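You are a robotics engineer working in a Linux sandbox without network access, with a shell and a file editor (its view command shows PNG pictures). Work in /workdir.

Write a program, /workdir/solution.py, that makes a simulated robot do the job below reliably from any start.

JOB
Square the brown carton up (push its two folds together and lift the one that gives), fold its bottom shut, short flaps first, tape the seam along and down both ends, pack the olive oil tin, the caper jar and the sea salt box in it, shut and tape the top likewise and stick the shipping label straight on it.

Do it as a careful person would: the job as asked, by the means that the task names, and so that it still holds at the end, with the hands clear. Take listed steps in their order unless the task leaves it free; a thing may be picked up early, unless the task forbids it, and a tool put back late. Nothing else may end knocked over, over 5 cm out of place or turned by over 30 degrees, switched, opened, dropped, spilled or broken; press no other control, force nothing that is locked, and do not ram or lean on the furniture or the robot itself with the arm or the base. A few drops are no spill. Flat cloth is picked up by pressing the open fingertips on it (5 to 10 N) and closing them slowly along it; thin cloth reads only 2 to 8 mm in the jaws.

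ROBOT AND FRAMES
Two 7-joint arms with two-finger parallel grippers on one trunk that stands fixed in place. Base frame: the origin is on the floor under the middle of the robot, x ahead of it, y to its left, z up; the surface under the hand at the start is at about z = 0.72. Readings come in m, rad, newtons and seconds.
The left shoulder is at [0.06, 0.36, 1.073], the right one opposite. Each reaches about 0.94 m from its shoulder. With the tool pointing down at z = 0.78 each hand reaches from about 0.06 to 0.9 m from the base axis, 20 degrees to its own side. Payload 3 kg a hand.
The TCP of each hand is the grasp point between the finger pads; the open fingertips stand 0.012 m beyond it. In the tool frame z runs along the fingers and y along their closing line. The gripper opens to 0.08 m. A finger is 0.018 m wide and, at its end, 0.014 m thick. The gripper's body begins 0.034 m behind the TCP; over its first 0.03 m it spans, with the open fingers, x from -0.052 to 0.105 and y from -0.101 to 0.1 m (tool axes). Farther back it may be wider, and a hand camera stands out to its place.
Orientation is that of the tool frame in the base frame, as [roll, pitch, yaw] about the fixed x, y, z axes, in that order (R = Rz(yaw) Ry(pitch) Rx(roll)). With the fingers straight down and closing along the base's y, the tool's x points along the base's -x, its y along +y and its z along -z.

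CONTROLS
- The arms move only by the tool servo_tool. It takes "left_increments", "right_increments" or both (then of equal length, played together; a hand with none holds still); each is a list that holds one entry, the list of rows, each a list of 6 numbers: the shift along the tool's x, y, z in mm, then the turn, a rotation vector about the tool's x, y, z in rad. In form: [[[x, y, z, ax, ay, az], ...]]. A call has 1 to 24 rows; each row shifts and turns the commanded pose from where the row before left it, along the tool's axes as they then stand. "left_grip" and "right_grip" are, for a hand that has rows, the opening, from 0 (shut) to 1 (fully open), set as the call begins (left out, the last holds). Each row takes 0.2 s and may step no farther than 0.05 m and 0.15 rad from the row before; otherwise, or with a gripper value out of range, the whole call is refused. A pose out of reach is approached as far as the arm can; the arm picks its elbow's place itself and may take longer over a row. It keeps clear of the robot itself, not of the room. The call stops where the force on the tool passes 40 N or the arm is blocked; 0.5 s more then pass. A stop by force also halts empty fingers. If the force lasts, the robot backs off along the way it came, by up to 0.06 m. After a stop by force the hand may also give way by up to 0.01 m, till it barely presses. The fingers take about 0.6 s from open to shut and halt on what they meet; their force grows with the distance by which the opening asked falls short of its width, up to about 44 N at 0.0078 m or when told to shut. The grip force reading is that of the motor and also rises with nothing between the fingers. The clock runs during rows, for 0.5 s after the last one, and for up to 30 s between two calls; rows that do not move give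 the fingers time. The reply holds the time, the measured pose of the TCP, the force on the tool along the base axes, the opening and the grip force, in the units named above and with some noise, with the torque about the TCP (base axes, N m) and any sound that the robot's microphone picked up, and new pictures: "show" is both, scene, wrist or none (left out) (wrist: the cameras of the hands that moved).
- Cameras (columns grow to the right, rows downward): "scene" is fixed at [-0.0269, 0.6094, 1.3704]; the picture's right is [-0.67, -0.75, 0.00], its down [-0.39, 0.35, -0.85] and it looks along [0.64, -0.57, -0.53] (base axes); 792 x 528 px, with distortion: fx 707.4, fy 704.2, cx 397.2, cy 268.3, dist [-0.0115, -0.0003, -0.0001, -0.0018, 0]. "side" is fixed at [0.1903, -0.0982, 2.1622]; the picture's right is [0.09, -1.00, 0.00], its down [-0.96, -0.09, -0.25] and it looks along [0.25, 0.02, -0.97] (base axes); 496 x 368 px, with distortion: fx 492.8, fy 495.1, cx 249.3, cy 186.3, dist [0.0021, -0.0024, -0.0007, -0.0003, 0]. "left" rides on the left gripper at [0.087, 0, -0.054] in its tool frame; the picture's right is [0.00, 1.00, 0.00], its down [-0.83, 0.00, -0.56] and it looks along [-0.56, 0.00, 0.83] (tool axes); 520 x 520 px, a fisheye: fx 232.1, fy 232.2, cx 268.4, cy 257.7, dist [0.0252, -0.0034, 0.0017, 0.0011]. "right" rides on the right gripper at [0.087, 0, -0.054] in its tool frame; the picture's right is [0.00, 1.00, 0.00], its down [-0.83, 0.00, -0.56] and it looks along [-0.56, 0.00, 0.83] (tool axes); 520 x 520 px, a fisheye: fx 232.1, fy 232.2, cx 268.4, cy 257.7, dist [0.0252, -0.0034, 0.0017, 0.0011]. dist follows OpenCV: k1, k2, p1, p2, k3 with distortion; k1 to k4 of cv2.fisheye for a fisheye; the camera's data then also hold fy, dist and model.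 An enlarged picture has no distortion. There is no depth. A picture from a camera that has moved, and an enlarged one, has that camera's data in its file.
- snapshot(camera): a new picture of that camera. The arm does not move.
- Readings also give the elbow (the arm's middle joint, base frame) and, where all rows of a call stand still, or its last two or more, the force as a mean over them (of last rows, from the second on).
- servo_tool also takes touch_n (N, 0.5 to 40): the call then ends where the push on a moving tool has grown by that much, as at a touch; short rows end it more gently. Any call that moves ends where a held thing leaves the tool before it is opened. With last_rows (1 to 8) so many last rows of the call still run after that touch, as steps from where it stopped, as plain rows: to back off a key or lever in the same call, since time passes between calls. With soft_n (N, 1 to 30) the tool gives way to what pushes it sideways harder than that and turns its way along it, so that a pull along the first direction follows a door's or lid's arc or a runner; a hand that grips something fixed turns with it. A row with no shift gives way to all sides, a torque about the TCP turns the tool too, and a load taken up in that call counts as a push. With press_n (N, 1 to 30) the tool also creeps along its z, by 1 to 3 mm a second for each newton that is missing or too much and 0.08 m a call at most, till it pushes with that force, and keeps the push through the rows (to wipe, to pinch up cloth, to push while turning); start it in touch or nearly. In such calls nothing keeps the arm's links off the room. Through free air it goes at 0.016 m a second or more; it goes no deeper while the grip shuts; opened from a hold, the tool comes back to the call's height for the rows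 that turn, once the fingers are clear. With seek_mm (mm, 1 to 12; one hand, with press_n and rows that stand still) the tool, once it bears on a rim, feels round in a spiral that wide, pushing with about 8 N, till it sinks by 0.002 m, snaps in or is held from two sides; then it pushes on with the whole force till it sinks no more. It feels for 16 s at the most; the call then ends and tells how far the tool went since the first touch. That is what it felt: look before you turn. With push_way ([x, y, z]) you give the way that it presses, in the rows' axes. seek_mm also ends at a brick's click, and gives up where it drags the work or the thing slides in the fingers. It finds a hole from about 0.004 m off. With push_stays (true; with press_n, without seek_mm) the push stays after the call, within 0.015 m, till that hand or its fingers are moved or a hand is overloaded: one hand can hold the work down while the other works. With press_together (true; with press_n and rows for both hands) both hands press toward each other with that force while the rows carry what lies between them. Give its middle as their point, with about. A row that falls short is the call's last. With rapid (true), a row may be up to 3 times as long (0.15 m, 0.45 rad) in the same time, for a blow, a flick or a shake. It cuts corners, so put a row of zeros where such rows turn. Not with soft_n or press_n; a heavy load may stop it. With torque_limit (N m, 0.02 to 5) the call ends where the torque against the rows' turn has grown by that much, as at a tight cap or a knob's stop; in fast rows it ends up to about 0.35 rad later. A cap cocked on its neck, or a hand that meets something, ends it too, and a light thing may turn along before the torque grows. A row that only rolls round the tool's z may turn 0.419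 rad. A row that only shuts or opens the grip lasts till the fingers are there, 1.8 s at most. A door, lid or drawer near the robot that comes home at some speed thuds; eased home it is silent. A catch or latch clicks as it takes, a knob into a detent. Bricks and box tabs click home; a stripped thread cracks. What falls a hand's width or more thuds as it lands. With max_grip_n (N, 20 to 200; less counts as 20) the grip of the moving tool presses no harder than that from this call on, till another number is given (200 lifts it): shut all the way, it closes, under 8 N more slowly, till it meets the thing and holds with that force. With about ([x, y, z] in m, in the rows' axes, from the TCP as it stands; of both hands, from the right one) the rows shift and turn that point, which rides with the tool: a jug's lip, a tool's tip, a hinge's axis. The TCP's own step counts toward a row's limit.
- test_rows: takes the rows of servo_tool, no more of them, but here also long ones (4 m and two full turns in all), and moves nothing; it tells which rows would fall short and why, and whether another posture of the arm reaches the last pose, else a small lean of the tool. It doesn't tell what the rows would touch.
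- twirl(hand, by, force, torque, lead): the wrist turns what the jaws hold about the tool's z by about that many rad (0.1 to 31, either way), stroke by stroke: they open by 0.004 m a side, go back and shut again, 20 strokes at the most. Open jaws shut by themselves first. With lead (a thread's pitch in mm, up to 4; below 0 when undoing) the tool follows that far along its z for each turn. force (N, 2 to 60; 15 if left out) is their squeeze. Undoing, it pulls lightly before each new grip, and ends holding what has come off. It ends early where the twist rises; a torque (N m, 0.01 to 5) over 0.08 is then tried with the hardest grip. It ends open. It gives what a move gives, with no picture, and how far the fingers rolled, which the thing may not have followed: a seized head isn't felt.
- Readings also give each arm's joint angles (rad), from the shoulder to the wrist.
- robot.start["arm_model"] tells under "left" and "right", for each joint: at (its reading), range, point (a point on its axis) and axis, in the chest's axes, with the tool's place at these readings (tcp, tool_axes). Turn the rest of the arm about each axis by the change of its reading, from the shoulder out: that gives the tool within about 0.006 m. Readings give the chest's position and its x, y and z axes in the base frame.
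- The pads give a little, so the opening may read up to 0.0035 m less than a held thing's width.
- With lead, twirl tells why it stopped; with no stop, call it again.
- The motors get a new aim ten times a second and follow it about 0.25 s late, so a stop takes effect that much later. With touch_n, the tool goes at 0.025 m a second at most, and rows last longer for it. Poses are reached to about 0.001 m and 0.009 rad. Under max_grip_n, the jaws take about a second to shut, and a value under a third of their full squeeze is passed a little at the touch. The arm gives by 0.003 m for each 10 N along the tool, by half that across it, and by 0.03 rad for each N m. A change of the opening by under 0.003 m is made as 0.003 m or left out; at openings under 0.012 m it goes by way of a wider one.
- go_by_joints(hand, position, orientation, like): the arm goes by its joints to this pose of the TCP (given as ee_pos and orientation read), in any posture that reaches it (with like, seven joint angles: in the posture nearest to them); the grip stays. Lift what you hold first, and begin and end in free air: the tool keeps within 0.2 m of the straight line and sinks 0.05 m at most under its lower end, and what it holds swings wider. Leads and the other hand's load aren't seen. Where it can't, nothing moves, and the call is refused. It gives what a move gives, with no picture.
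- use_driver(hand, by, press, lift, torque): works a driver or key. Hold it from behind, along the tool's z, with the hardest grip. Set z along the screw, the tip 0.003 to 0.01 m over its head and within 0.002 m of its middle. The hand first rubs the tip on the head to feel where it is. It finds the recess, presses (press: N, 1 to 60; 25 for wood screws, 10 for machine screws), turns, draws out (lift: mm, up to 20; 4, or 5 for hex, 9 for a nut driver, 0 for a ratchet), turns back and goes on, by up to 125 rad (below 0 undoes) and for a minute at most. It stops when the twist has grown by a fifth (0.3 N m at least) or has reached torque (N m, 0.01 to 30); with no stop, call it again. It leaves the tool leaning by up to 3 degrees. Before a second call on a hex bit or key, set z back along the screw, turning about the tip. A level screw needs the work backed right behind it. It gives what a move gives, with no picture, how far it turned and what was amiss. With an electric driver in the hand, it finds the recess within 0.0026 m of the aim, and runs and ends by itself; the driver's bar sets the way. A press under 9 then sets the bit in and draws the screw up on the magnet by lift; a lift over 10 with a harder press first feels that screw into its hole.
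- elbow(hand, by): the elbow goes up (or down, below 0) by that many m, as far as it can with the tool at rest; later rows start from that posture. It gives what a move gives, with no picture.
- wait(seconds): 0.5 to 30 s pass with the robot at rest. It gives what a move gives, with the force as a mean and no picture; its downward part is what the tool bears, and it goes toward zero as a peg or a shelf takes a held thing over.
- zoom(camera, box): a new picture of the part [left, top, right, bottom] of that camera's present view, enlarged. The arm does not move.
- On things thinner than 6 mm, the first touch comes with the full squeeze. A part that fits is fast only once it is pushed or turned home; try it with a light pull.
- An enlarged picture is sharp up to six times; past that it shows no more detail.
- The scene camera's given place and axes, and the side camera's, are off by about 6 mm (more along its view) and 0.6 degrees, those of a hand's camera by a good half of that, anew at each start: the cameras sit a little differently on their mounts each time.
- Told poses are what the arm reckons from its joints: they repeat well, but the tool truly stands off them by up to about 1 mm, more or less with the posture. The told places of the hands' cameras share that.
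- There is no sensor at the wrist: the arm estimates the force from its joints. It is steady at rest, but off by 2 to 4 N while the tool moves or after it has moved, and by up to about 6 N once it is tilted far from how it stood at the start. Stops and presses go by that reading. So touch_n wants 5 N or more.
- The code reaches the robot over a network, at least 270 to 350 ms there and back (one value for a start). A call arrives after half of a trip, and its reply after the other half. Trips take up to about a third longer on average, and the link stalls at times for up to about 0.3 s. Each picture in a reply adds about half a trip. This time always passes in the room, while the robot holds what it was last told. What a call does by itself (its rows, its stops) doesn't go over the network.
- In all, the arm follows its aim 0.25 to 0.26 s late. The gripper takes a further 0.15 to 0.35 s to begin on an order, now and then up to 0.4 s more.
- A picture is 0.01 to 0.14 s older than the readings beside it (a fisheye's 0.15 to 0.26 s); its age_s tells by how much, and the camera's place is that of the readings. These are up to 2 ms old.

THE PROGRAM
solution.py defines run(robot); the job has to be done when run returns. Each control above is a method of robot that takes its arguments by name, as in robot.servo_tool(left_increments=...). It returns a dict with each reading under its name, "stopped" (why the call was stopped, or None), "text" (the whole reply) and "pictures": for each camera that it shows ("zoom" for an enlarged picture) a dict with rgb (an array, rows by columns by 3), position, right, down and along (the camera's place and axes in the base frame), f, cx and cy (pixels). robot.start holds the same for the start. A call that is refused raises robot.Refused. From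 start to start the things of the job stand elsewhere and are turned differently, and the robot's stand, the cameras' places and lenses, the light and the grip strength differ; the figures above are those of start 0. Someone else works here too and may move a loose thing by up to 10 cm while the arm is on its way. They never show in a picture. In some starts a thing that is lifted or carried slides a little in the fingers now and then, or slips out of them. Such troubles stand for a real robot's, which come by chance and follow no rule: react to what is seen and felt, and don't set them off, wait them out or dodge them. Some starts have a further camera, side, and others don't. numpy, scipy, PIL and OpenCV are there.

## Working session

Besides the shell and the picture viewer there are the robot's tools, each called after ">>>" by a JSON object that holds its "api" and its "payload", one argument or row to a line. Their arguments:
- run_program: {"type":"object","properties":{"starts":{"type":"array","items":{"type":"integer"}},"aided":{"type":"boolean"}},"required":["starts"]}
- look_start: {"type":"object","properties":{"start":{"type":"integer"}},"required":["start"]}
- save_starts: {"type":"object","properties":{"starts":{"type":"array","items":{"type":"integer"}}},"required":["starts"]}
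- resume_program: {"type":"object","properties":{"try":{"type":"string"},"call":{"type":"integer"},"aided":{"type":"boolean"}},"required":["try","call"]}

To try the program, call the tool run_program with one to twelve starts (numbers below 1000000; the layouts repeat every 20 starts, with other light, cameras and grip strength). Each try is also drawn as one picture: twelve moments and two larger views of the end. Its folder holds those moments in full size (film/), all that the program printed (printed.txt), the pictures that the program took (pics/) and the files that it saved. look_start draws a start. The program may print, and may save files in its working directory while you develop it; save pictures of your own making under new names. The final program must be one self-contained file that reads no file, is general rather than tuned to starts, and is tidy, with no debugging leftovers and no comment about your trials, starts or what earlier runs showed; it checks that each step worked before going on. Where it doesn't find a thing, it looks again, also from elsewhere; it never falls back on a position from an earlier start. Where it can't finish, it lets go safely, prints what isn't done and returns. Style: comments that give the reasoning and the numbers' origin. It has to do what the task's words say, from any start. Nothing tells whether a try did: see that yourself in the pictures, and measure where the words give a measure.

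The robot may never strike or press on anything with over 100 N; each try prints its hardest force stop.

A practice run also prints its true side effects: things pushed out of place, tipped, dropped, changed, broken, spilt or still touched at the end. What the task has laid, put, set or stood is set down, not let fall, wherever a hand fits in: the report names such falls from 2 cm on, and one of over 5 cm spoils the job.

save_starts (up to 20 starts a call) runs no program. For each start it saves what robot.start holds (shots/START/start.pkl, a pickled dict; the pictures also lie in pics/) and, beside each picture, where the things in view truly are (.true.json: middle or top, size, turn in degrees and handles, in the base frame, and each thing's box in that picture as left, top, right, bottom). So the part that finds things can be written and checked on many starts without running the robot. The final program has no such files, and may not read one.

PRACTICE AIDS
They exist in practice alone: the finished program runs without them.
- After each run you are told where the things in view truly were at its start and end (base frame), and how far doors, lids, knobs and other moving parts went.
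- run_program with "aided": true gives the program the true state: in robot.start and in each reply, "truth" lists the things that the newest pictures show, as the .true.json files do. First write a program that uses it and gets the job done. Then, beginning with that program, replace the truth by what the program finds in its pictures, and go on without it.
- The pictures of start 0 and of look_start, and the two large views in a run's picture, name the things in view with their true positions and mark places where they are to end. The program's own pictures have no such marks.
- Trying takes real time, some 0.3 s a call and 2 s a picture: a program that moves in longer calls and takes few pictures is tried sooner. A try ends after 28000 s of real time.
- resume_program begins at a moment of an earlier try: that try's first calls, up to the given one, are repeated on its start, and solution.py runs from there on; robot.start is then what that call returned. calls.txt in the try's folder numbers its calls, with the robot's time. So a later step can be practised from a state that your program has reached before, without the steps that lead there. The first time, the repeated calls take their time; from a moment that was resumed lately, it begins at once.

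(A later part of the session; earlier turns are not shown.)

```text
truly, at the end (base frame, m): brown carton middle [0.439, -0.179, 0.772], turned 37.0 degrees; olive oil tin middle [0.499, -0.22, 0.746], turned -142.0 degrees; brown carton inside top [0.482, -0.236, 0.728], turned 37.0 degrees; caper jar middle [0.427, -0.279, 0.76], turned 113.0 degrees; sea salt box middle [0.488, -0.23, 0.786], turned -141.0 degrees; shipping label middle [0.669, -0.01, 0.795], turned -77.0 degrees; brown carton front top flap middle [0.45, -0.193, 0.854], turned to 29.8 degrees (shut 90.0, open 0.0); brown carton back top flap middle [0.516, -0.276, 0.853], turned to 33.2 degrees (shut 90.0, open 0.0); brown carton left top flap middle [0.426, -0.278, 0.822], turned to 85.3 degrees (shut 90.0, open 0.0); brown carton right top flap middle [0.54, -0.193, 0.822], turned to 85.8 degrees (shut 90.0, open 0.0); brown carton left wall middle [0.398, -0.3, 0.772], turned to 89.2 degrees (shut 90.0, open 0.0); brown carton back wall middle [0.527, -0.292, 0.772], turned to 90.8 degrees (shut 90.0, open 0.0); red tape gun middle [0.47, -0.452, 0.749], turned 12.0 degrees; brown carton right wall middle [0.568, -0.171, 0.772], turned to 89.2 degrees (shut 90.0, open 0.0); brown carton left bottom flap middle [0.426, -0.278, 0.725], turned to 89.7 degrees (shut 90.0, open 0.0); brown carton front bottom flap middle [0.461, -0.207, 0.722], turned to 90.0 degrees (shut 90.0, open 0.0)
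truly, parts that move: brown carton back wall turns from 90 (shut) to 0 (open) degrees: 178 at the start, 81.4 to 178 on the way, 90.8 at the end; brown carton back top flap turns from 90 (shut) to 0 (open) degrees: 0 at the start, -136 to 90.3 on the way, 33.2 at the end; brown carton right wall turns from 90 (shut) to 0 (open) degrees: 2 at the start, 2 to 98.6 on the way, 89.2 at the end; brown carton right top flap turns from 90 (shut) to 0 (open) degrees: -0 at the start, -3.8 to 96.5 on the way, 85.8 at the end; brown carton back bottom flap turns from 90 (shut) to 0 (open) degrees: 0 at the start, -1.3 to 90.3 on the way, 90 at the end; brown carton right bottom flap turns from 90 (shut) to 0 (open) degrees: -0 at the start, -0 to 142.8 on the way, 89.7 at the end; brown carton front top flap turns from 90 (shut) to 0 (open) degrees: 0 at the start, -144.9 to 90.3 on the way, 29.8 at the end; brown carton left top flap turns from 90 (shut) to 0 (open) degrees: 0 at the start, -1.6 to 106.6 on the way, 85.3 at the end

start 115: the program ran to its end; ended at 1134 s after 464 calls; force stops 0; side effects: olive oil tin was let fall 2 cm into its place; picture: runs/079_start115/film.png
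truly, at the start (base frame, m): brown carton middle [0.549, -0.057, 0.722], turned -105.0 degrees; olive oil tin middle [0.543, 0.179, 0.74], turned -160.0 degrees; brown carton inside top [0.506, -0.045, 0.793], turned -105.0 degrees; caper jar middle [0.679, 0.097, 0.753], turned 161.0 degrees; sea salt box middle [0.836, 0.061, 0.74], turned -172.0 degrees; shipping label middle [0.753, -0.163, 0.795], turned -70.0 degrees; green lid middle [0.563, 0.265, 0.732], turned -90.0 degrees; blue lid middle [0.648, 0.265, 0.732], turned -90.0 degrees; brown carton back top flap middle [0.594, -0.215, 0.731], turned to 0.0 degrees (shut 90.0, open 0.0); red tape gun middle [0.619, -0.42, 0.749], turned 9.0 degrees; oregano pot middle [0.563, 0.34, 0.743], turned -90.0 degrees; brown carton right top flap middle [0.581, -0.248, 0.724], turned to -0.0 degrees (shut 90.0, open 0.0); black lid middle [0.478, 0.265, 0.732], turned -90.0 degrees; salt pot middle [0.648, 0.34, 0.743], turned -90.0 degrees; yellow stopper middle [0.733, 0.265, 0.733], turned -90.0 degrees; oil cruet middle [0.733, 0.34, 0.767], turned -90.0 degrees
truly, at the end (base frame, m): brown carton middle [0.447, 0.066, 0.772], turned 6.0 degrees; olive oil tin middle [0.481, -0.001, 0.746], turned -175.0 degrees; brown carton inside top [0.455, -0.005, 0.728], turned 6.0 degrees; caper jar middle [0.383, -0.012, 0.76], turned 91.0 degrees; sea salt box middle [0.46, -0.004, 0.785], turned -175.0 degrees; shipping label middle [0.454, 0.029, 0.825], turned -84.0 degrees; brown carton front top flap middle [0.451, 0.031, 0.823], turned to 90.2 degrees (shut 90.0, open 0.0); brown carton back top flap middle [0.461, -0.041, 0.823], turned to 90.2 degrees (shut 90.0, open 0.0); brown carton left top flap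 middle [0.385, -0.013, 0.819], turned to 89.9 degrees (shut 90.0, open 0.0); brown carton right top flap middle [0.527, 0.002, 0.819], turned to 89.9 degrees (shut 90.0, open 0.0); brown carton back wall middle [0.464, -0.077, 0.772], turned to 90.8 degrees (shut 90.0, open 0.0); brown carton left wall middle [0.35, -0.017, 0.772], turned to 89.2 degrees (shut 90.0, open 0.0); brown carton right wall middle [0.562, 0.006, 0.772], turned to 89.2 degrees (shut 90.0, open 0.0); brown carton front bottom flap middle [0.451, 0.031, 0.722], turned to 90.0 degrees (shut 90.0, open 0.0); brown carton left bottom flap middle [0.385, -0.013, 0.725], turned to 89.7 degrees (shut 90.0, open 0.0); brown carton back bottom flap middle [0.461, -0.041, 0.722], turned to 90.0 degrees (shut 90.0, open 0.0)
truly, parts that move: brown carton back top flap turns from 90 (shut) to 0 (open) degrees: 0 at the start, -138.6 to 90.3 on the way, 90.2 at the end; brown carton right top flap turns from 90 (shut) to 0 (open) degrees: -0 at the start, -3.8 to 97.1 on the way, 89.9 at the end; brown carton left bottom flap turns from 90 (shut) to 0 (open) degrees: 0 at the start, 0 to 146.2 on the way, 89.7 at the end; brown carton front bottom flap turns from 90 (shut) to 0 (open) degrees: 0 at the start, -0.4 to 90.3 on the way, 90 at the end; brown carton left wall turns from 90 (shut) to 0 (open) degrees: 2 at the start, 2 to 98.6 on the way, 89.2 at the end; brown carton back bottom flap turns from 90 (shut) to 0 (open) degrees: 0 at the start, -1.3 to 90.3 on the way, 90 at the end; brown carton back wall turns from 90 (shut) to 0 (open) degrees: 178 at the start, 81.4 to 178 on the way, 90.8 at the end; brown carton left top flap turns from 90 (shut) to 0 (open) degrees: 0 at the start, -2.5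 to 107.3 on the way, 89.9 at the end

start 116: the program ran to its end; ended at 1106 s after 484 calls; force stops 0; side effects: order label is still touched; olive oil tin was let fall 2 cm into its place; picture: runs/079_start116/film.png
truly, at the start (base frame, m): brown carton middle [0.446, -0.229, 0.722], turned -87.0 degrees; olive oil tin middle [0.398, -0.017, 0.74], turned -57.0 degrees; brown carton inside top [0.402, -0.232, 0.793], turned -87.0 degrees; caper jar middle [0.521, -0.054, 0.753], turned -48.0 degrees; sea salt box middle [0.545, 0.041, 0.74], turned 94.0 degrees; shipping label middle [0.666, -0.083, 0.795], turned -110.0 degrees; brown carton back top flap middle [0.541, -0.364, 0.731], turned to 0.0 degrees (shut 90.0, open 0.0); brown carton right top flap middle [0.539, -0.399, 0.724], turned to -0.0 degrees (shut 90.0, open 0.0); brown carton back wall middle [0.455, -0.369, 0.731], turned to 178.0 degrees (shut 90.0, open 0.0); brown carton right wall middle [0.457, -0.404, 0.724], turned to 2.0 degrees (shut 90.0, open 0.0); red tape gun middle [0.559, -0.566, 0.749], turned 8.0 degrees; brown carton back bottom flap middle [0.368, -0.374, 0.731], turned to 0.0 degrees (shut 90.0, open 0.0); brown carton right bottom flap middle [0.374, -0.409, 0.724], turned to -0.0 degrees (shut 90.0, open 0.0); brown carton front top flap middle [0.533, -0.224, 0.722], turned to 0.0 degrees (shut 90.0, open 0.0); green lid middle [0.463, 0.165, 0.732], turned -90.0 degrees; brown carton left top flap middle [0.527, -0.189, 0.728], turned to 0.0 degrees (shut 90.0, open 0.0)
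truly, at the end (base frame, m): brown carton middle [0.409, -0.226, 0.772], turned 34.0 degrees; olive oil tin middle [0.473, -0.269, 0.747], turned 36.0 degrees; brown carton inside top [0.449, -0.286, 0.728], turned 34.0 degrees; caper jar middle [0.391, -0.325, 0.76], turned -120.0 degrees; sea salt box middle [0.455, -0.282, 0.787], turned 34.0 degrees; shipping label middle [0.417, -0.243, 1.051], turned -57.0 degrees; brown carton front top flap middle [0.429, -0.256, 0.823], turned to 90.3 degrees (shut 90.0, open 0.0); brown carton left top flap middle [0.391, -0.325, 0.819], turned to 89.9 degrees (shut 90.0, open 0.0); brown carton back top flap middle [0.471, -0.315, 0.823], turned to 90.3 degrees (shut 90.0, open 0.0); brown carton right top flap middle [0.509, -0.246, 0.819], turned to 89.9 degrees (shut 90.0, open 0.0); brown carton left wall middle [0.361, -0.345, 0.772], turned to 89.0 degrees (shut 90.0, open 0.0); brown carton back wall middle [0.491, -0.344, 0.772], turned to 91.0 degrees (shut 90.0, open 0.0); brown carton left bottom flap middle [0.391, -0.325, 0.725], turned to 89.7 degrees (shut 90.0, open 0.0); brown carton front bottom flap middle [0.429, -0.256, 0.722], turned to 90.0 degrees (shut 90.0, open 0.0); red tape gun middle [0.557, -0.562, 0.749], turned 8.0 degrees; brown carton back bottom flap middle [0.471, -0.315, 0.722], turned to 90.0 degrees (shut 90.0, open 0.0)
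truly, parts that move: brown carton back top flap turns from 90 (shut) to 0 (open) degrees: 0 at the start, -140.4 to 90.3 on the way, 90.3 at the end; brown carton right top flap turns from 90 (shut) to 0 (open) degrees: -0 at the start, -4.1 to 97.4 on the way, 89.9 at the end; brown carton back wall turns from 90 (shut) to 0 (open) degrees: 178 at the start, 81.1 to 178 on the way, 91 at the end; brown carton right wall turns from 90 (shut) to 0 (open) degrees: 2 at the start, 2 to 98.9 on the way, 89 at the end; brown carton back bottom flap turns from 90 (shut) to 0 (open) degrees: 0 at the start, -1.4 to 90.3 on the way, 90 at the end; brown carton right bottom flap turns from 90 (shut) to 0 (open) degrees: -0 at the start, -0 to 148.1 on the way, 89.7 at the end; brown carton front top flap turns from 90 (shut) to 0 (open) degrees: 0 at the start, -143.1 to 90.3 on the way, 90.3 at the end; brown carton left top flap turns from 90 (shut) to 0 (open) degrees: 0 at the start, -2.3 to 106.4 on the way, 89.9 at the end
```

```bash
cd /workdir; dev/G 79 | cut -c1-210
```

```text
== 079_start100
[5] #100
  gun lifted handle (-14.6,0.6,-0.3) centre (86.9,17.8,1.0) ff35 o22.0
  gun after handle (-13.7,0.6,-1.2) centre (86.5,17.5,0.5) ff35 o22.0
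  tape (1.000,0.068,0.068) v167l
[7] #194
standing it on its bottom: the carton seems to have been moved
  TROUBLE1 #200 stand_up:1965 tip_over:1888 hover:1662 check_carton:2395 check_carton:1658
[9] #245
  #268 moved olive oil tin (420,186,740)->(467,-121,746) yaw-136.0 tilt3
[10] #269
  #292 moved caper jar (762,175,753)->(402,-187,760) yaw167.0 tilt0
[11] #293
  #315 moved sea salt box (631,162,740)->(455,-133,786) yaw45.0 tilt3
[14] #350
  #373 moved olive oil tin (467,-121,746)->(461,-128,746) yaw-136.0 tilt3
  #373 moved caper jar (402,-187,760)->(397,-196,760) yaw166.0 tilt0
  #373 moved sea salt box (455,-133,786)->(449,-141,786) yaw45.0 tilt3
shutting and taping the top: the tape did not come off the roll
  TROUBLE2 #395 shut_and_tape:2210 roll_tape:2411 roll_tape:2173
  #403 servo stopped in row 9 (right hand): the force on the tool changed by as much as was asked; the commanded pose now lies on the row's line, as far along as the tool got
  tape (1.000,0.072,0.072) v487l
[15] #488
  find_label bel None
  label None true (381.0,-92.6,-27.8) -44 tilt 0
  label ('(-0.2,38.2)', -0.5) true (0.0,34.6,2.1) -0 tilt 0
DONE t1255
== 079_start103
[1] #8
  #32 moved caper jar (479,-16,753)->(513,14,753) yaw133.0 tilt0
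  #66 FORCE left (2,29,8)
  #66 FORCE right (-2,-27,-0)
[5] #120
  #151 servo stopped in row 5 (right hand): the held thing left the tool; the commanded pose is now the measured one
shutting and taping the bottom: stopped in row 5 (right hand): the held thing left the tool; the commanded pose is now the measured one
  TROUBLE1 #151 shut_and_tape:2209 take_gun:2116 move:405
  gun lifted handle (-14.7,0.1,0.0) centre (85.3,17.2,-1.0) ff45 o21.9
  #225 servo the right upper arm leant on something, up to 10 N
  gun after handle (-14.8,0.9,-0.4) centre (86.3,17.2,-1.2) ff45 o22.1
  #235 servo heard: thud | stopped in row 20 (right hand): the held thing left the tool; the commanded pose is now the measured one
  TROUBLE2 #235 shut_and_tape:2212 put_gun:2140 go:416 move:405
  #259 moved red tape gun (599,-510,749)->(592,-517,749) yaw19.0 tilt0
  tape (1.000,0.066,0.068) v301l
[7] #328
  #353 moved sea salt box (794,11,740)->(772,43,740) yaw-109.0 tilt0
[9] #379
  #401 moved olive oil tin (469,108,740)->(484,-187,747) yaw41.0 tilt3
[10] #402
  #425 moved caper jar (513,14,753)->(409,-254,760) yaw97.0 tilt0
[11] #426
  #448 moved sea salt box (772,43,740)->(468,-205,786) yaw-141.0 tilt3
[14] #482
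  #505 moved caper jar (409,-253,760)->(410,-261,760) yaw95.0 tilt0
  tape (1.000,0.072,0.072) v554l
[15] #555
  find_label bel None
  label None true (265.9,-94.7,-27.8) -48 tilt 0
  #572 moved caper jar (411,-261,760)->(406,-298,760) yaw66.0 tilt0
  #572 moved sea salt box (466,-209,786)->(480,-279,786) yaw-171.0 tilt3
  label ('(-0.6,37.1)', 0.3) true (0.1,34.8,2.1) 1 tilt 0
DONE t1464
== 079_start104
[4] #74
moving it to where it is taped: the carton seems to have been moved
  TROUBLE1 #77 shift_to_station:1993 hover:1662 check_carton:2395 check_carton:1658
[5] #101
  gun lifted handle (-16.1,1.3,-1.0) centre (84.6,18.1,-0.4) ff30 o22.0
  gun after handle (-15.0,0.2,-1.5) centre (85.1,16.7,-0.8) ff30 o22.0
  #158 servo heard: thud | stopped in row 7 (right hand): the held thing left the tool; the commanded pose is now the measured one
shutting and taping the bottom: stopped in row 7 (right hand): the held thing left the tool; the commanded pose is now the measured one
  TROUBLE2 #158 shut_and_tape:2212 put_gun:2140 go:416 move:405
  #174 moved red tape gun (594,-363,749)->(637,-251,747) yaw-98.0 tilt175
  #183 moved red tape gun (637,-251,747)->(643,-250,747) yaw-99.0 tilt176
  find_gun gun None
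shutting and taping the bottom: the tape gun is nowhere to be seen
  TROUBLE3 #199 shut_and_tape:2209 take_gun:2100 seek:1603
FAILED #263 Trouble('shutting and taping the bottom failed 4 times')
run:2432 do:1545
== 079_start107
[5] #86
  gun lifted handle (-14.1,-0.2,-0.5) centre (86.3,16.6,-0.2) ff44 o21.9
  gun after handle (-14.6,-0.2,0.4) centre (86.4,16.8,1.3) ff44 o21.9
  tape (1.000,0.066,0.066) v154l
[9] #211
  #233 moved olive oil tin (400,52,740)->(513,-269,747) yaw-149.0 tilt3
[10] #234
  #257 moved caper jar (593,-19,753)->(434,-318,760) yaw170.0 tilt0
[11] #258
  #282 moved sea salt box (637,78,740)->(497,-279,786) yaw32.0 tilt3
[14] #316
  #339 moved olive oil tin (512,-269,746)->(507,-274,746) yaw-149.0 tilt3
  #339 moved caper jar (433,-318,760)->(430,-325,760) yaw170.0 tilt0
  #339 moved sea salt box (496,-279,786)->(491,-284,785) yaw32.0 tilt3
  tape (1.000,0.072,0.072) v388l
[15] #389
  find_label bel None
  label None true (317.5,74.5,-27.8) -56 tilt 0
  label ('(-0.2,35.7)', 0.0) true (-0.3,35.2,2.1) 1 tilt 0
DONE t1076
== 079_start108
[1] #8
  #31 moved caper jar (472,142,753)->(725,141,753) yaw-36.0 tilt0
[5] #120
  gun lifted handle (-14.6,-0.2,0.3) centre (85.7,17.3,0.9) ff37 o22.1
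  gun after handle (-14.1,-0.1,0.5) centre (85.9,16.9,1.8) ff37 o22.1
  tape (1.000,0.068,0.066) v187l
[9] #246
  #271 moved olive oil tin (334,145,740)->(438,-80,747) yaw49.0 tilt0
[10] #272
  #284 servo stopped in row 3 (left hand): the held thing left the tool; the commanded pose is now the measured one
packing the caper jar: stopped in row 3 (left hand): the held thing left the tool; the commanded pose is now the measured one
  TROUBLE1 #284 <lambda>:2281 pack:1802 take:1740 move:405
  #309 servo stopped in row 7 (left hand): the force on the tool changed by as much as was asked; the commanded pose now lies on the row's line, as far along as the tool got
packing the caper jar: a finger met something at the caper jar
  TROUBLE2 #309 <lambda>:2281 pack:1802 take:1737
  #368 moved caper jar (729,140,753)->(370,-159,760) yaw-62.0 tilt0
[11] #369
  #391 moved sea salt box (615,115,740)->(420,-97,787) yaw50.0 tilt0
[14] #426
  #449 moved olive oil tin (437,-80,747)->(431,-91,747) yaw49.0 tilt3
  #449 moved caper jar (369,-159,760)->(368,-173,760) yaw-63.0 tilt0
  #449 moved sea salt box (420,-97,787)->(412,-110,785) yaw50.0 tilt3
  tape (1.000,0.072,0.072) v498l
[15] #499
  find_label bel None
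  label None true (236.0,-120.1,-27.8) -69 tilt 0
  #517 moved olive oil tin (431,-91,747)->(501,-149,747) yaw50.0 tilt3
  #517 moved caper jar (368,-173,760)->(439,-230,760) yaw-63.0 tilt0
  #517 moved sea salt box (412,-110,785)->(482,-168,785) yaw51.0 tilt3
  label ('(0.2,35.0)', 0.1) true (-0.2,35.1,2.1) -0 tilt 0
DONE t1330
== 079_start109
[1] #8
  #31 moved caper jar (403,-58,753)->(372,-34,753) yaw127.0 tilt0
[4] #108
moving it to where it is taped: the carton seems to have been moved
  TROUBLE1 #111 shift_to_station:1993 hover:1662 check_carton:2395 check_carton:1658
[5] #135
  gun lifted handle (-14.9,-0.3,-0.5) centre (85.7,17.5,-0.8) ff20 o22.0
  #169 servo heard: thud | stopped in row 5 (right hand): the held thing left the tool; the commanded pose is now the measured one
shutting and taping the bottom: stopped in row 5 (right hand): the held thing left the tool; the commanded pose is now the measured one
  TROUBLE2 #170 shut_and_tape:2210 roll_tape:2411 roll_tape:2161 go:416 move:405
  #209 moved red tape gun (502,-576,749)->(555,-565,749) yaw4.0 tilt0
  #231 servo the right upper arm leant on something, up to 7 N
  gun after handle (-11.0,-0.5,0.3) centre (90.0,17.2,0.6) ff21 o22.0
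  tape (1.000,0.066,0.010) v253l
shutting and taping the bottom: the tape covers 100% of the seam and runs 10 mm down one end
  TROUBLE3 #254 shut_and_tape:2218
  tape (1.000,0.066,0.066) v322l
[7] #348
  #372 moved caper jar (372,-34,753)->(371,13,753) yaw122.0 tilt0
[9] #398
  #421 moved olive oil tin (466,73,740)->(460,-183,746) yaw-139.0 tilt3
[10] #422
  #446 moved caper jar (371,13,753)->(391,-245,760) yaw59.0 tilt0
[11] #447
  #469 moved sea salt box (663,35,740)->(450,-195,786) yaw42.0 tilt3
[14] #504
  #527 moved olive oil tin (460,-182,746)->(451,-192,746) yaw-140.0 tilt3
  #527 moved caper jar (391,-244,760)->(385,-258,760) yaw57.0 tilt0
  #527 moved sea salt box (450,-195,786)->(440,-204,786) yaw42.0 tilt3
  tape (1.000,0.072,0.072) v576l
[15] #577
  find_label bel None
  label None true (232.5,-125.9,-27.8) -43 tilt 0
  #594 moved olive oil tin (451,-192,746)->(455,-298,746) yaw175.0 tilt3
  #594 moved caper jar (385,-258,760)->(362,-299,760) yaw12.0 tilt0
  #594 moved sea salt box (440,-205,786)->(438,-300,786) yaw-3.0 tilt3
  #614 servo left hand out of reach, approached as far as the arm can: row 3 (row 3: the arm would meet the other arm; short by 0.006 m and 0.0 rad)
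sticking the label on: a pose was out of reach
  TROUBLE4 #614 stick_label:2257 lay_label:2248 move:405
  label ('(3.3,37.6)', 0.2) true (2.9,36.4,2.1) -0 tilt 0
DONE t1478
== 079_start110
[1] #8
  #33 moved olive oil tin (323,198,740)->(658,192,740) yaw-102.0 tilt0
  #52 moved sea salt box (532,127,740)->(765,123,740) yaw72.0 tilt0
  #58 servo stops so far: 1, the hardest at 49 N | stopped in row 3 (right hand): the force on the tool passed its limit at 49 N (the readings are from after the stop); the commanded pose is now the m
squaring the carton: stopped in row 3 (right hand): the force on the tool passed its limit at 49 N (the readings are from after the stop); the commanded pose is now the measured one
  TROUBLE1 #58 square:1837 slide_flat:1828 both:420 move:405
  #62 servo stops so far: 1, the hardest at 49 N
  #66 go_by stops so far: 1, the hardest at 49 N
[5] #153
  gun lifted handle (-19.4,0.9,-1.3) centre (81.3,18.5,-1.1) ff27 o22.1
  #203 servo heard: snap | stops so far: 1, the hardest at 49 N
  gun after handle (-18.2,0.1,-2.4) centre (82.9,17.4,-0.7) ff27 o22.1
  #220 moved red tape gun (440,-367,749)->(446,-365,749) yaw14.0 tilt0
  tape (1.000,0.064,0.064) v220l
[9] #280
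  #302 moved olive oil tin (658,192,740)->(410,-74,747) yaw-126.0 tilt3
[10] #303
  #326 moved caper jar (515,251,753)->(349,-148,760) yaw12.0 tilt0
[11] #327
  #349 moved sea salt box (765,123,740)->(398,-87,786) yaw53.0 tilt3
[14] #384
  #407 moved olive oil tin (409,-75,746)->(406,-83,746) yaw-126.0 tilt3
  #407 moved caper jar (349,-148,760)->(347,-158,760) yaw11.0 tilt0
  #407 moved sea salt box (398,-87,786)->(394,-95,786) yaw53.0 tilt3
  #421 servo stops so far: 1, the hardest at 49 N | stopped in row 4 (right hand): the held thing left the tool; the commanded pose is now the measured one
shutting and taping the top: stopped in row 4 (right hand): the held thing left the tool; the commanded pose is now the measured one
  TROUBLE2 #421 shut_and_tape:2209 take_gun:2116 move:405
  #458 moved red tape gun (446,-365,749)->(511,-389,749) yaw20.0 tilt0
  #588 servo heard: rip, rip, snap, rip | stops so far: 1, the hardest at 49 N
  tape (1.000,0.072,0.072) v607l
[15] #608
  find_label bel None
  label None true (196.8,-119.2,-27.8) -49 tilt 0
  #626 moved olive oil tin (409,-85,746)->(432,-199,746) yaw-170.0 tilt3
  #626 moved caper jar (352,-160,760)->(339,-211,760) yaw-33.0 tilt0
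  #626 moved sea salt box (398,-98,786)->(415,-200,786) yaw9.0 tilt3
  label ('(-1.7,35.4)', -0.2) true (-0.9,34.9,2.1) -0 tilt 0
DONE t1574
== 079_start111
[5] #98
  gun lifted handle (-16.7,0.8,-0.3) centre (84.2,18.5,-0.0) ff30 o22.1
  gun after handle (-15.3,-0.1,-1.0) centre (85.8,17.2,0.4) ff30 o22.1
  tape (1.000,0.068,0.066) v165l
[9] #224
  #246 moved olive oil tin (415,56,740)->(517,-265,747) yaw34.0 tilt3
[10] #247
  #270 moved caper jar (682,94,753)->(433,-320,760) yaw-140.0 tilt0
[11] #271
  #287 servo stopped in row 14 (left hand): the force on the tool changed by as much as was asked; the commanded pose now lies on the row's line, as far along as the tool got
  #293 moved sea salt box (558,41,740)->(499,-278,786) yaw-148.0 tilt3
[14] #327
  #350 moved olive oil tin (516,-265,747)->(511,-270,747) yaw34.0 tilt3
  #350 moved caper jar (433,-320,760)->(430,-328,760) yaw-140.0 tilt0
  #350 moved sea salt box (498,-278,786)->(493,-284,786) yaw-148.0 tilt3
  tape (1.000,0.072,0.072) v399l
[15] #400
  find_label bel None
  label None true (319.0,75.4,-27.8) -44 tilt 0
  label ('(5.7,35.7)', 0.8) true (4.9,34.9,2.1) 1 tilt 0
DONE t1068
== 079_start112
[1] #8
  #32 moved olive oil tin (447,99,740)->(735,203,740) yaw77.0 tilt0
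  #66 FORCE left (2,28,6)
  #66 FORCE right (-3,-28,0)
[5] #123
  gun lifted handle (-13.1,0.0,-0.2) centre (87.6,17.6,0.2) ff25 o22.1
  gun after handle (-14.9,0.2,-0.9) centre (86.2,17.0,-0.2) ff25 o22.1
  tape (1.000,0.064,0.066) v190l
[9] #249
  #259 servo stopped in row 3 (left hand): the force on the tool changed by as much as was asked; the commanded pose now lies on the row's line, as far along as the tool got
packing the olive oil tin: a finger met something at the olive oil tin
  TROUBLE1 #259 <lambda>:2281 pack:1802 take:1737
FAILED #333 Trouble('packing the olive oil tin failed 4 times')
run:2432 do:1545
== 079_start114
[1] #8
  #44 FORCE right (-4,-27,4)
[4] #87
moving it to where it is taped: the carton seems to have been moved
  TROUBLE1 #90 shift_to_station:1993 hover:1662 check_carton:2395 check_carton:1658
[5] #114
  gun lifted handle (-17.8,0.3,-0.6) centre (83.0,16.8,-0.4) ff38 o21.8
  gun after handle (-17.5,0.1,-0.8) centre (83.6,17.5,-0.3) ff38 o21.8
  tape (1.000,0.066,0.066) v182l
[9] #240
  #263 moved olive oil tin (385,138,740)->(508,-208,747) yaw-144.0 tilt3
[10] #264
  #288 moved caper jar (311,-2,753)->(432,-264,760) yaw112.0 tilt0
[11] #289
  #313 moved sea salt box (618,133,740)->(497,-217,786) yaw-142.0 tilt3
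[14] #347
  #370 moved olive oil tin (507,-208,746)->(498,-219,746) yaw-144.0 tilt3
  #370 moved caper jar (432,-264,760)->(424,-276,760) yaw112.0 tilt0
  #370 moved sea salt box (496,-217,786)->(487,-227,786) yaw-142.0 tilt3
  #388 servo the right wrist leant on something, up to 46 N | hardest press of base, trunk or arm so far: 45 N | stops so far: 1 | stopped in row 4 (right hand): the arm was blocked (hand on something
shutting and taping the top: stopped in row 4 (right hand): the arm was blocked (hand on something outside); the commanded pose is now the measured one
  TROUBLE2 #389 shut_and_tape:2210 roll_tape:2411 roll_tape:2165 move:405
  #393 servo the right wrist leant on something, up to 11 N | hardest press of base, trunk or arm so far: 45 N | stops so far: 1
  #394 servo hardest press of base, trunk or arm so far: 45 N | stops so far: 1
  #403 go_by hardest press of base, trunk or arm so far: 45 N | stops so far: 1
  REFUSED go_by_joints was refused: it found no way there; nothing moved
FAILED #588 Trouble('shutting and taping the top failed 4 times')
run:2432 do:1545
== 079_start115
[5] #85
  gun lifted handle (-13.6,-0.3,0.0) centre (87.0,17.0,-0.5) ff23 o22.0
  gun after handle (-15.3,0.1,-0.7) centre (84.8,17.6,0.2) ff23 o22.0
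  tape (1.000,0.068,0.066) v152l
[7] #178
  #204 moved sea salt box (836,61,740)->(799,148,740) yaw-132.0 tilt0
[9] #230
  #253 moved olive oil tin (543,179,740)->(512,-183,747) yaw-145.0 tilt3
[10] #254
  #277 moved caper jar (679,97,753)->(430,-239,760) yaw122.0 tilt0
[11] #278
  #300 moved sea salt box (799,148,740)->(496,-195,786) yaw-144.0 tilt3
[14] #334
  #357 moved caper jar (430,-240,760)->(428,-247,760) yaw121.0 tilt0
  #357 moved sea salt box (496,-195,786)->(492,-201,785) yaw-145.0 tilt3
  tape (1.000,0.072,0.072) v406l
[15] #407
  find_label bel None
  label None true (239.0,-120.1,-27.8) -16 tilt 0
  #426 moved olive oil tin (508,-189,746)->(483,-2,746) yaw-176.0 tilt3
  #426 moved caper jar (429,-247,760)->(385,-13,760) yaw91.0 tilt0
  #426 moved sea salt box (492,-201,785)->(462,-5,785) yaw-175.0 tilt3
  label ('(1.9,35.6)', 0.1) true (1.5,34.2,2.1) 0 tilt 0
DONE t1133
== 079_start116
[5] #85
  gun lifted handle (-15.8,-0.0,-1.1) centre (84.7,17.8,-1.0) ff37 o22.0
  gun after handle (-15.5,0.0,-1.4) centre (84.6,17.4,-0.5) ff37 o22.1
  tape (1.000,0.066,0.066) v153l
[9] #212
  #237 moved olive oil tin (398,-17,740)->(498,-281,747) yaw35.0 tilt0
[10] #238
  #261 moved caper jar (521,-54,753)->(416,-337,760) yaw-120.0 tilt0
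[11] #262
  #284 moved sea salt box (545,41,740)->(480,-294,787) yaw33.0 tilt0
[14] #318
  #341 moved olive oil tin (497,-281,747)->(488,-293,747) yaw36.0 tilt0
  #341 moved caper jar (415,-337,760)->(407,-350,760) yaw-120.0 tilt0
  #341 moved sea salt box (479,-294,787)->(470,-307,787) yaw34.0 tilt0
  tape (1.000,0.072,0.072) v390l
[15] #391
  find_label bel None
  label None true (292.5,76.3,-27.8) -54 tilt 0
  #408 moved olive oil tin (490,-293,747)->(473,-269,747) yaw36.0 tilt0
  #408 moved caper jar (408,-350,760)->(391,-325,760) yaw-120.0 tilt0
  #408 moved sea salt box (471,-307,787)->(455,-282,787) yaw34.0 tilt0
  #426 servo left hand out of reach, approached as far as the arm can: row 14 (row 14: the arm would meet the other arm; short by 0.019 m and 0.07 rad)
sticking the label on: a pose was out of reach
  TROUBLE1 #426 stick_label:2257 lay_label:2244 go:416 move:405
FAILED #481 Trouble('sticking the label on failed 4 times')
run:2432 do:1545
```

```bash
cd /workdir; cat dev/Q | head -20; dev/Q 79 104 155 160 R; dev/Q 79 103 148 152 R; dev/Q 79 103 232 236 R; dev/Q 79 109 164 170 R; dev/Q 79 110 418 422 R; dev/M @079_start104 2 700 'y2_scene.png' 'y3_scene.png' 'y2_right.png' 'y3_right.png'
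```

```text
#!/usr/bin/env python3
"""Q run start from to [L|R]: readings"""
import sys,re
r,s,a,b=sys.argv[1:5]; h=sys.argv[5] if len(sys.argv)>5 else 'L'
for l in open(f'/workdir/runs/{int(r):03d}_start{s}/q.txt'):
    n=int(l.split()[0])
    if int(a)<=n<=int(b):
        head,rest=l.split(' L(',1); L,R=rest.split(' R(')
        print(head,'('+(L if h=='L' else R).strip())
156 370 servo (531,-332,1151) F(-3,-0,-6) o22.0 q(-1.27,0.94,1.47,1.68,0.20,1.94,1.26)
157 372 go_by (530,-332,1151) F(-4,-1,-2) o22.0 q(-1.27,0.94,1.47,1.68,0.20,1.94,1.26)
158 374 servo (541,-349,1138) F(-2,-0,2) o0.0 q(-1.45,0.86,1.67,1.82,-0.13,1.71,0.88)
148 334 servo (572,-532,760) F(2,1,0) o39.9 q(-1.45,0.99,0.90,2.20,-1.57,0.42,0.42)
149 335 servo (573,-532,752) F(1,1,1) o39.9 q(-1.43,1.01,0.89,2.18,-1.59,0.42,0.43)
150 337 servo (572,-532,752) F(2,1,0) o21.9 q(-1.43,1.01,0.89,2.18,-1.59,0.42,0.43)
151 339 servo (572,-532,792) F(2,0,-2) o0.0 q(-1.50,0.94,0.98,2.25,-1.48,0.44,0.36)
233 542 servo (523,-415,1150) F(0,2,-4) o22.1 q(-1.41,0.89,1.42,1.65,0.21,2.01,1.19)
234 545 go_by (523,-415,1150) F(2,2,-5) o22.1 q(-1.41,0.89,1.42,1.65,0.21,2.01,1.19)
235 550 servo (568,-532,1111) F(-1,2,-1) o0.0 q(-1.98,0.98,1.90,2.21,-0.94,1.12,0.07)
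164 352 servo (469,-596,751) F(1,2,-1) o40.0 q(-1.88,1.10,0.99,2.37,-1.72,0.52,0.27)
165 354 servo (469,-597,751) F(-0,1,0) o22.0 q(-1.88,1.09,0.99,2.37,-1.72,0.52,0.27)
166 355 servo (469,-597,791) F(0,2,-5) o22.0 q(-1.95,1.02,1.09,2.43,-1.59,0.54,0.21)
167 358 servo (470,-598,1051) F(0,2,-4) o22.0 q(-2.38,0.99,1.91,2.46,-0.92,1.00,-0.09)
169 361 servo (500,-522,1075) F(-0,2,-1) o0.0 q(-2.16,0.86,1.93,2.30,-0.59,1.20,0.17)
418 1001 servo (420,-391,751) F(0,0,0) o39.9 q(-1.62,0.95,0.99,2.67,-2.18,0.56,1.03)
419 1003 servo (420,-391,751) F(-0,-0,2) o22.1 q(-1.63,0.95,0.99,2.67,-2.18,0.55,1.02)
420 1005 servo (444,-385,791) F(1,1,-5) o22.1 q(-1.63,0.85,1.11,2.67,-1.97,0.52,0.96)
421 1007 servo (465,-380,872) F(2,-2,-2) o0.0 q(-1.83,0.71,1.45,2.73,-1.55,0.48,0.72)Traceback (most recent call last):
  File "/workdir/dev/M", line 6, in <module>
    if a[0].startswith('@'): r,_,k=a[0][1:].partition('_'); d=[x for x in ds if int(os.path.basename(x).split('_')[0])==int(r) and (not k or x.endswith('start'+k))][0]; a=a[1:]
                                                              ~~~~~~~~~~~~~~~~~~~~~~~~~~~~~~~~~~~~~~~~~~~~~~~~~~~~~~~~~~~~~~~~~~~~~~~~~~~~~~~~~~~~~~~~~~~~~~~~~~~~~~^^^
IndexError: list index out of range
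```

View /tmp/a.jpg

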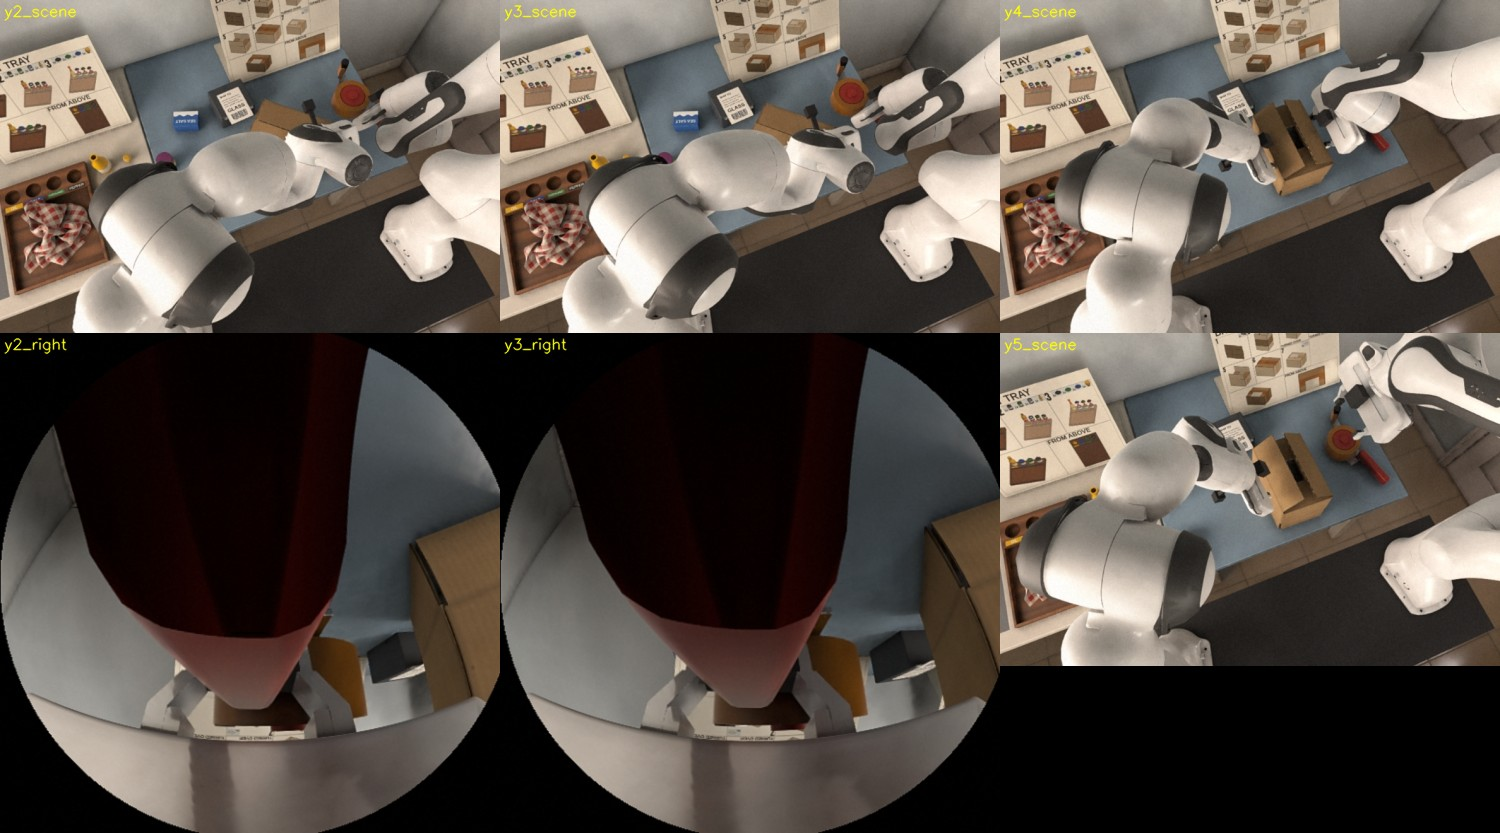

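```bash
cd /workdir; dev/M @79_104 3 500 'y2_scene.png' 'y3_scene.png' 'y2_right.png' 'v157*.png' 'v174*.png' 'v183*.png'; sed -n '/#15[0-9]/,$p' runs/079_start104/log.txt | head -30 | cut -c1-170; grep -l "held thing left" runs/*/log.txt | tr '\n' ' '; ls runs/079_start104 | head -5; sed -n 150,160p runs/079_start104/calls.txt | cut -c1-250
```

```text
  #151 servo heard: snap
  gun after handle (-15.0,0.2,-1.5) centre (85.1,16.7,-0.8) ff30 o22.0
  #158 servo heard: thud | stopped in row 7 (right hand): the held thing left the tool; the commanded pose is now the measured one
shutting and taping the bottom: stopped in row 7 (right hand): the held thing left the tool; the commanded pose is now the measured one
  TROUBLE2 #158 shut_and_tape:2212 put_gun:2140 go:416 move:405 
  #167 see (439,-120,52.4) d(-5,14) (3,12,0,10,-3) a0.44 e(0.4,0.6,0.0)max1.5 dyaw0.4 kbf=90 fbf=90 lbf=90 lw=88 rbf=90
  #167 see (420,-126,-25.8) d(-9,-7) (12,-13,4,9,16) a0.11 e(-19.1,-5.3,0.0)max60.3 dyaw12.2 kbf=90 fbf=90 lbf=90 lw=88 rbf=90
  #167 see (441,-120,67.1) d(-3,-16) (14,10,0,3,10) a0.13 e(1.9,0.7,0.0)max29.3 dyaw15.1 kbf=90 fbf=90 lbf=90 lw=88 rbf=90
  #167 see (431,-118,73.5) d(2,1) (20,2,5,2,4) a0.09 e(-7.9,2.6,0.0)max47.8 dyaw21.5 kbf=90 fbf=90 lbf=90 lw=88 rbf=90
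  #167 see (439,-119,52.6) d(-5,15) (2,77,1,79,-3) a0.49 e(0.3,1.6,0.0)max2.6 dyaw0.6 kbf=90 fbf=90 lbf=90 lw=88 rbf=90
  #167 see (416,-115,-52.2) d(2,-11) (-9,75,-11,112,8) a0.12 e(-22.8,6.0,0.0)max55.5 dyaw-14.2 kbf=90 fbf=90 lbf=90 lw=88 rbf=90
  #167 see (439,-119,52.8) d(-5,-0) (2,77,1,79,-3) a0.49 e(0.3,1.6,0.0)max2.9 dyaw0.8 kbf=90 fbf=90 lbf=90 lw=88 rbf=90
  #167 see (422,-100,73.3) d(-7,4) (-5,84,7,67,-3) a0.12 e(-17.1,21.2,0.0)max65.7 dyaw21.3 kbf=90 fbf=90 lbf=90 lw=88 rbf=90
  #167 see (439,-119,52.6) d(-5,15) (2,79,48,83,52) a0.58 e(0.2,1.7,0.0)max2.7 dyaw0.6 kbf=90 fbf=90 lbf=90 lw=88 rbf=90
  #167 see (403,-133,-39.5) d(-11,-13) (-1,77,47,106,47) a0.16 e(-4.5,-14.4,0.0)max69.7 dyaw-1.5 kbf=90 fbf=90 lbf=90 lw=88 rbf=90
  #167 see (439,-119,52.8) d(-5,-0) (2,79,48,83,52) a0.58 e(0.2,1.7,0.0)max3.0 dyaw0.8 kbf=90 fbf=90 lbf=90 lw=88 rbf=90
  #167 see (419,-111,73.2) d(-10,8) (3,88,56,79,56) a0.16 e(-20.1,9.7,0.0)max61.9 dyaw21.2 kbf=90 fbf=90 lbf=90 lw=88 rbf=90
  #167 see (439,-119,52.6) d(-5,15) (2,90,90,90,90) a0.71 e(0.3,1.7,0.0)max2.6 dyaw0.6 kbf=90 fbf=90 lbf=90 lw=88 rbf=90
  #167 see (448,-126,9.9) d(4,8) (3,90,90,90,90) a0.11 e(-19.7,7.9,0.0)max68.7 dyaw-42.1 kbf=90 fbf=90 lbf=90 lw=88 rbf=90
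  #167 see (439,-119,52.7) d(-5,-0) (3,90,90,90,90) a0.70 e(0.3,1.7,0.0)max2.8 dyaw0.7 kbf=90 fbf=90 lbf=90 lw=88 rbf=90
  #167 see (450,-124,67.9) d(6,-4) (-3,90,90,90,90) a0.18 e(11.2,-2.7,0.0)max41.1 dyaw15.9 kbf=90 fbf=90 lbf=90 lw=88 rbf=90
  #167 see (448,-109,50.4) d(4,25) (0,5,-1,-2) a0.23 e(9.2,12.1,-12.3)max140.5 dyaw-1.6 kbf=90 fbf=90 lbf=90 lw=88 rbf=90
  #167 see (460,-130,-37.9) d(16,-10) (-5,-0,-0,1) a0.17 e(-1.0,-37.1,-12.3)max116.5 dyaw0.1 kbf=90 fbf=90 lbf=90 lw=88 rbf=90
  #167 see (456,-97,52.3) d(-3,7) (-0,-2,-0,-0) a0.20 e(45.4,1.8,-12.3)max154.1 dyaw0.3 kbf=90 fbf=90 lbf=90 lw=88 rbf=90
  #167 see (461,-130,142.5) d(2,4) (2,0,0,-0) a0.11 e(0.4,-37.9,-12.3)max117.9 dyaw0.5 kbf=90 fbf=90 lbf=90 lw=88 rbf=90
  #171 see (439,-119,52.4) d(0,-0) (2,90,90,90,90) a0.75 e(0.4,1.6,0.0)max2.2 dyaw0.4 kbf=90 fbf=90 lbf=90 lw=88 rbf=90
  #174 moved red tape gun (594,-363,749)->(637,-251,747) yaw-98.0 tilt175
  hover v174l (-0.4,0.3) 0.1 a0.73 b0.04
  #183 moved red tape gun (637,-251,747)->(643,-250,747) yaw-99.0 tilt176
  #184 see (455,-134,44.0) d(-0,1) (2,90,90,90,90) a0.76 e(0.5,1.8,0.0)max2.1 dyaw-0.0 kbf=90 fbf=90 lbf=90 lw=88 rbf=90
runs/068_start1/log.txt runs/069_start4/log.txt runs/074_start2/log.txt runs/076_start16/log.txt runs/076_start4/log.txt runs/079_start103/log.txt runs/079_start104/log.txt runs/079_start108/log.txt runs/079_start109/log.txt runs/079_start110/log.txt calls.txt
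film
film.png
fits.txt
log.txt
150 358.7 s servo_tool
151 360.6 s servo_tool
152 362.8 s servo_tool
153 366.4 s servo_tool
154 367.9 s servo_tool
155 368.2 s snapshot
156 370.1 s servo_tool
157 372.4 s go_by_joints
158 374.4 s servo_tool
159 374.7 s snapshot
160 375.2 s snapshotTraceback (most recent call last):
  File "/workdir/dev/M", line 17, in <module>
    cv2.imwrite('/tmp/a.jpg',np.vstack(rows),[1,90])
                             ~~~~~~~~~^^^^^^
    return _nx.concatenate(arrs, 0, dtype=dtype, casting=casting)
           ~~~~~~~~~~~~~~~^^^^^^^^^^^^^^^^^^^^^^^^^^^^^^^^^^^^^^^
ValueError: need at least one array to concatenate
```

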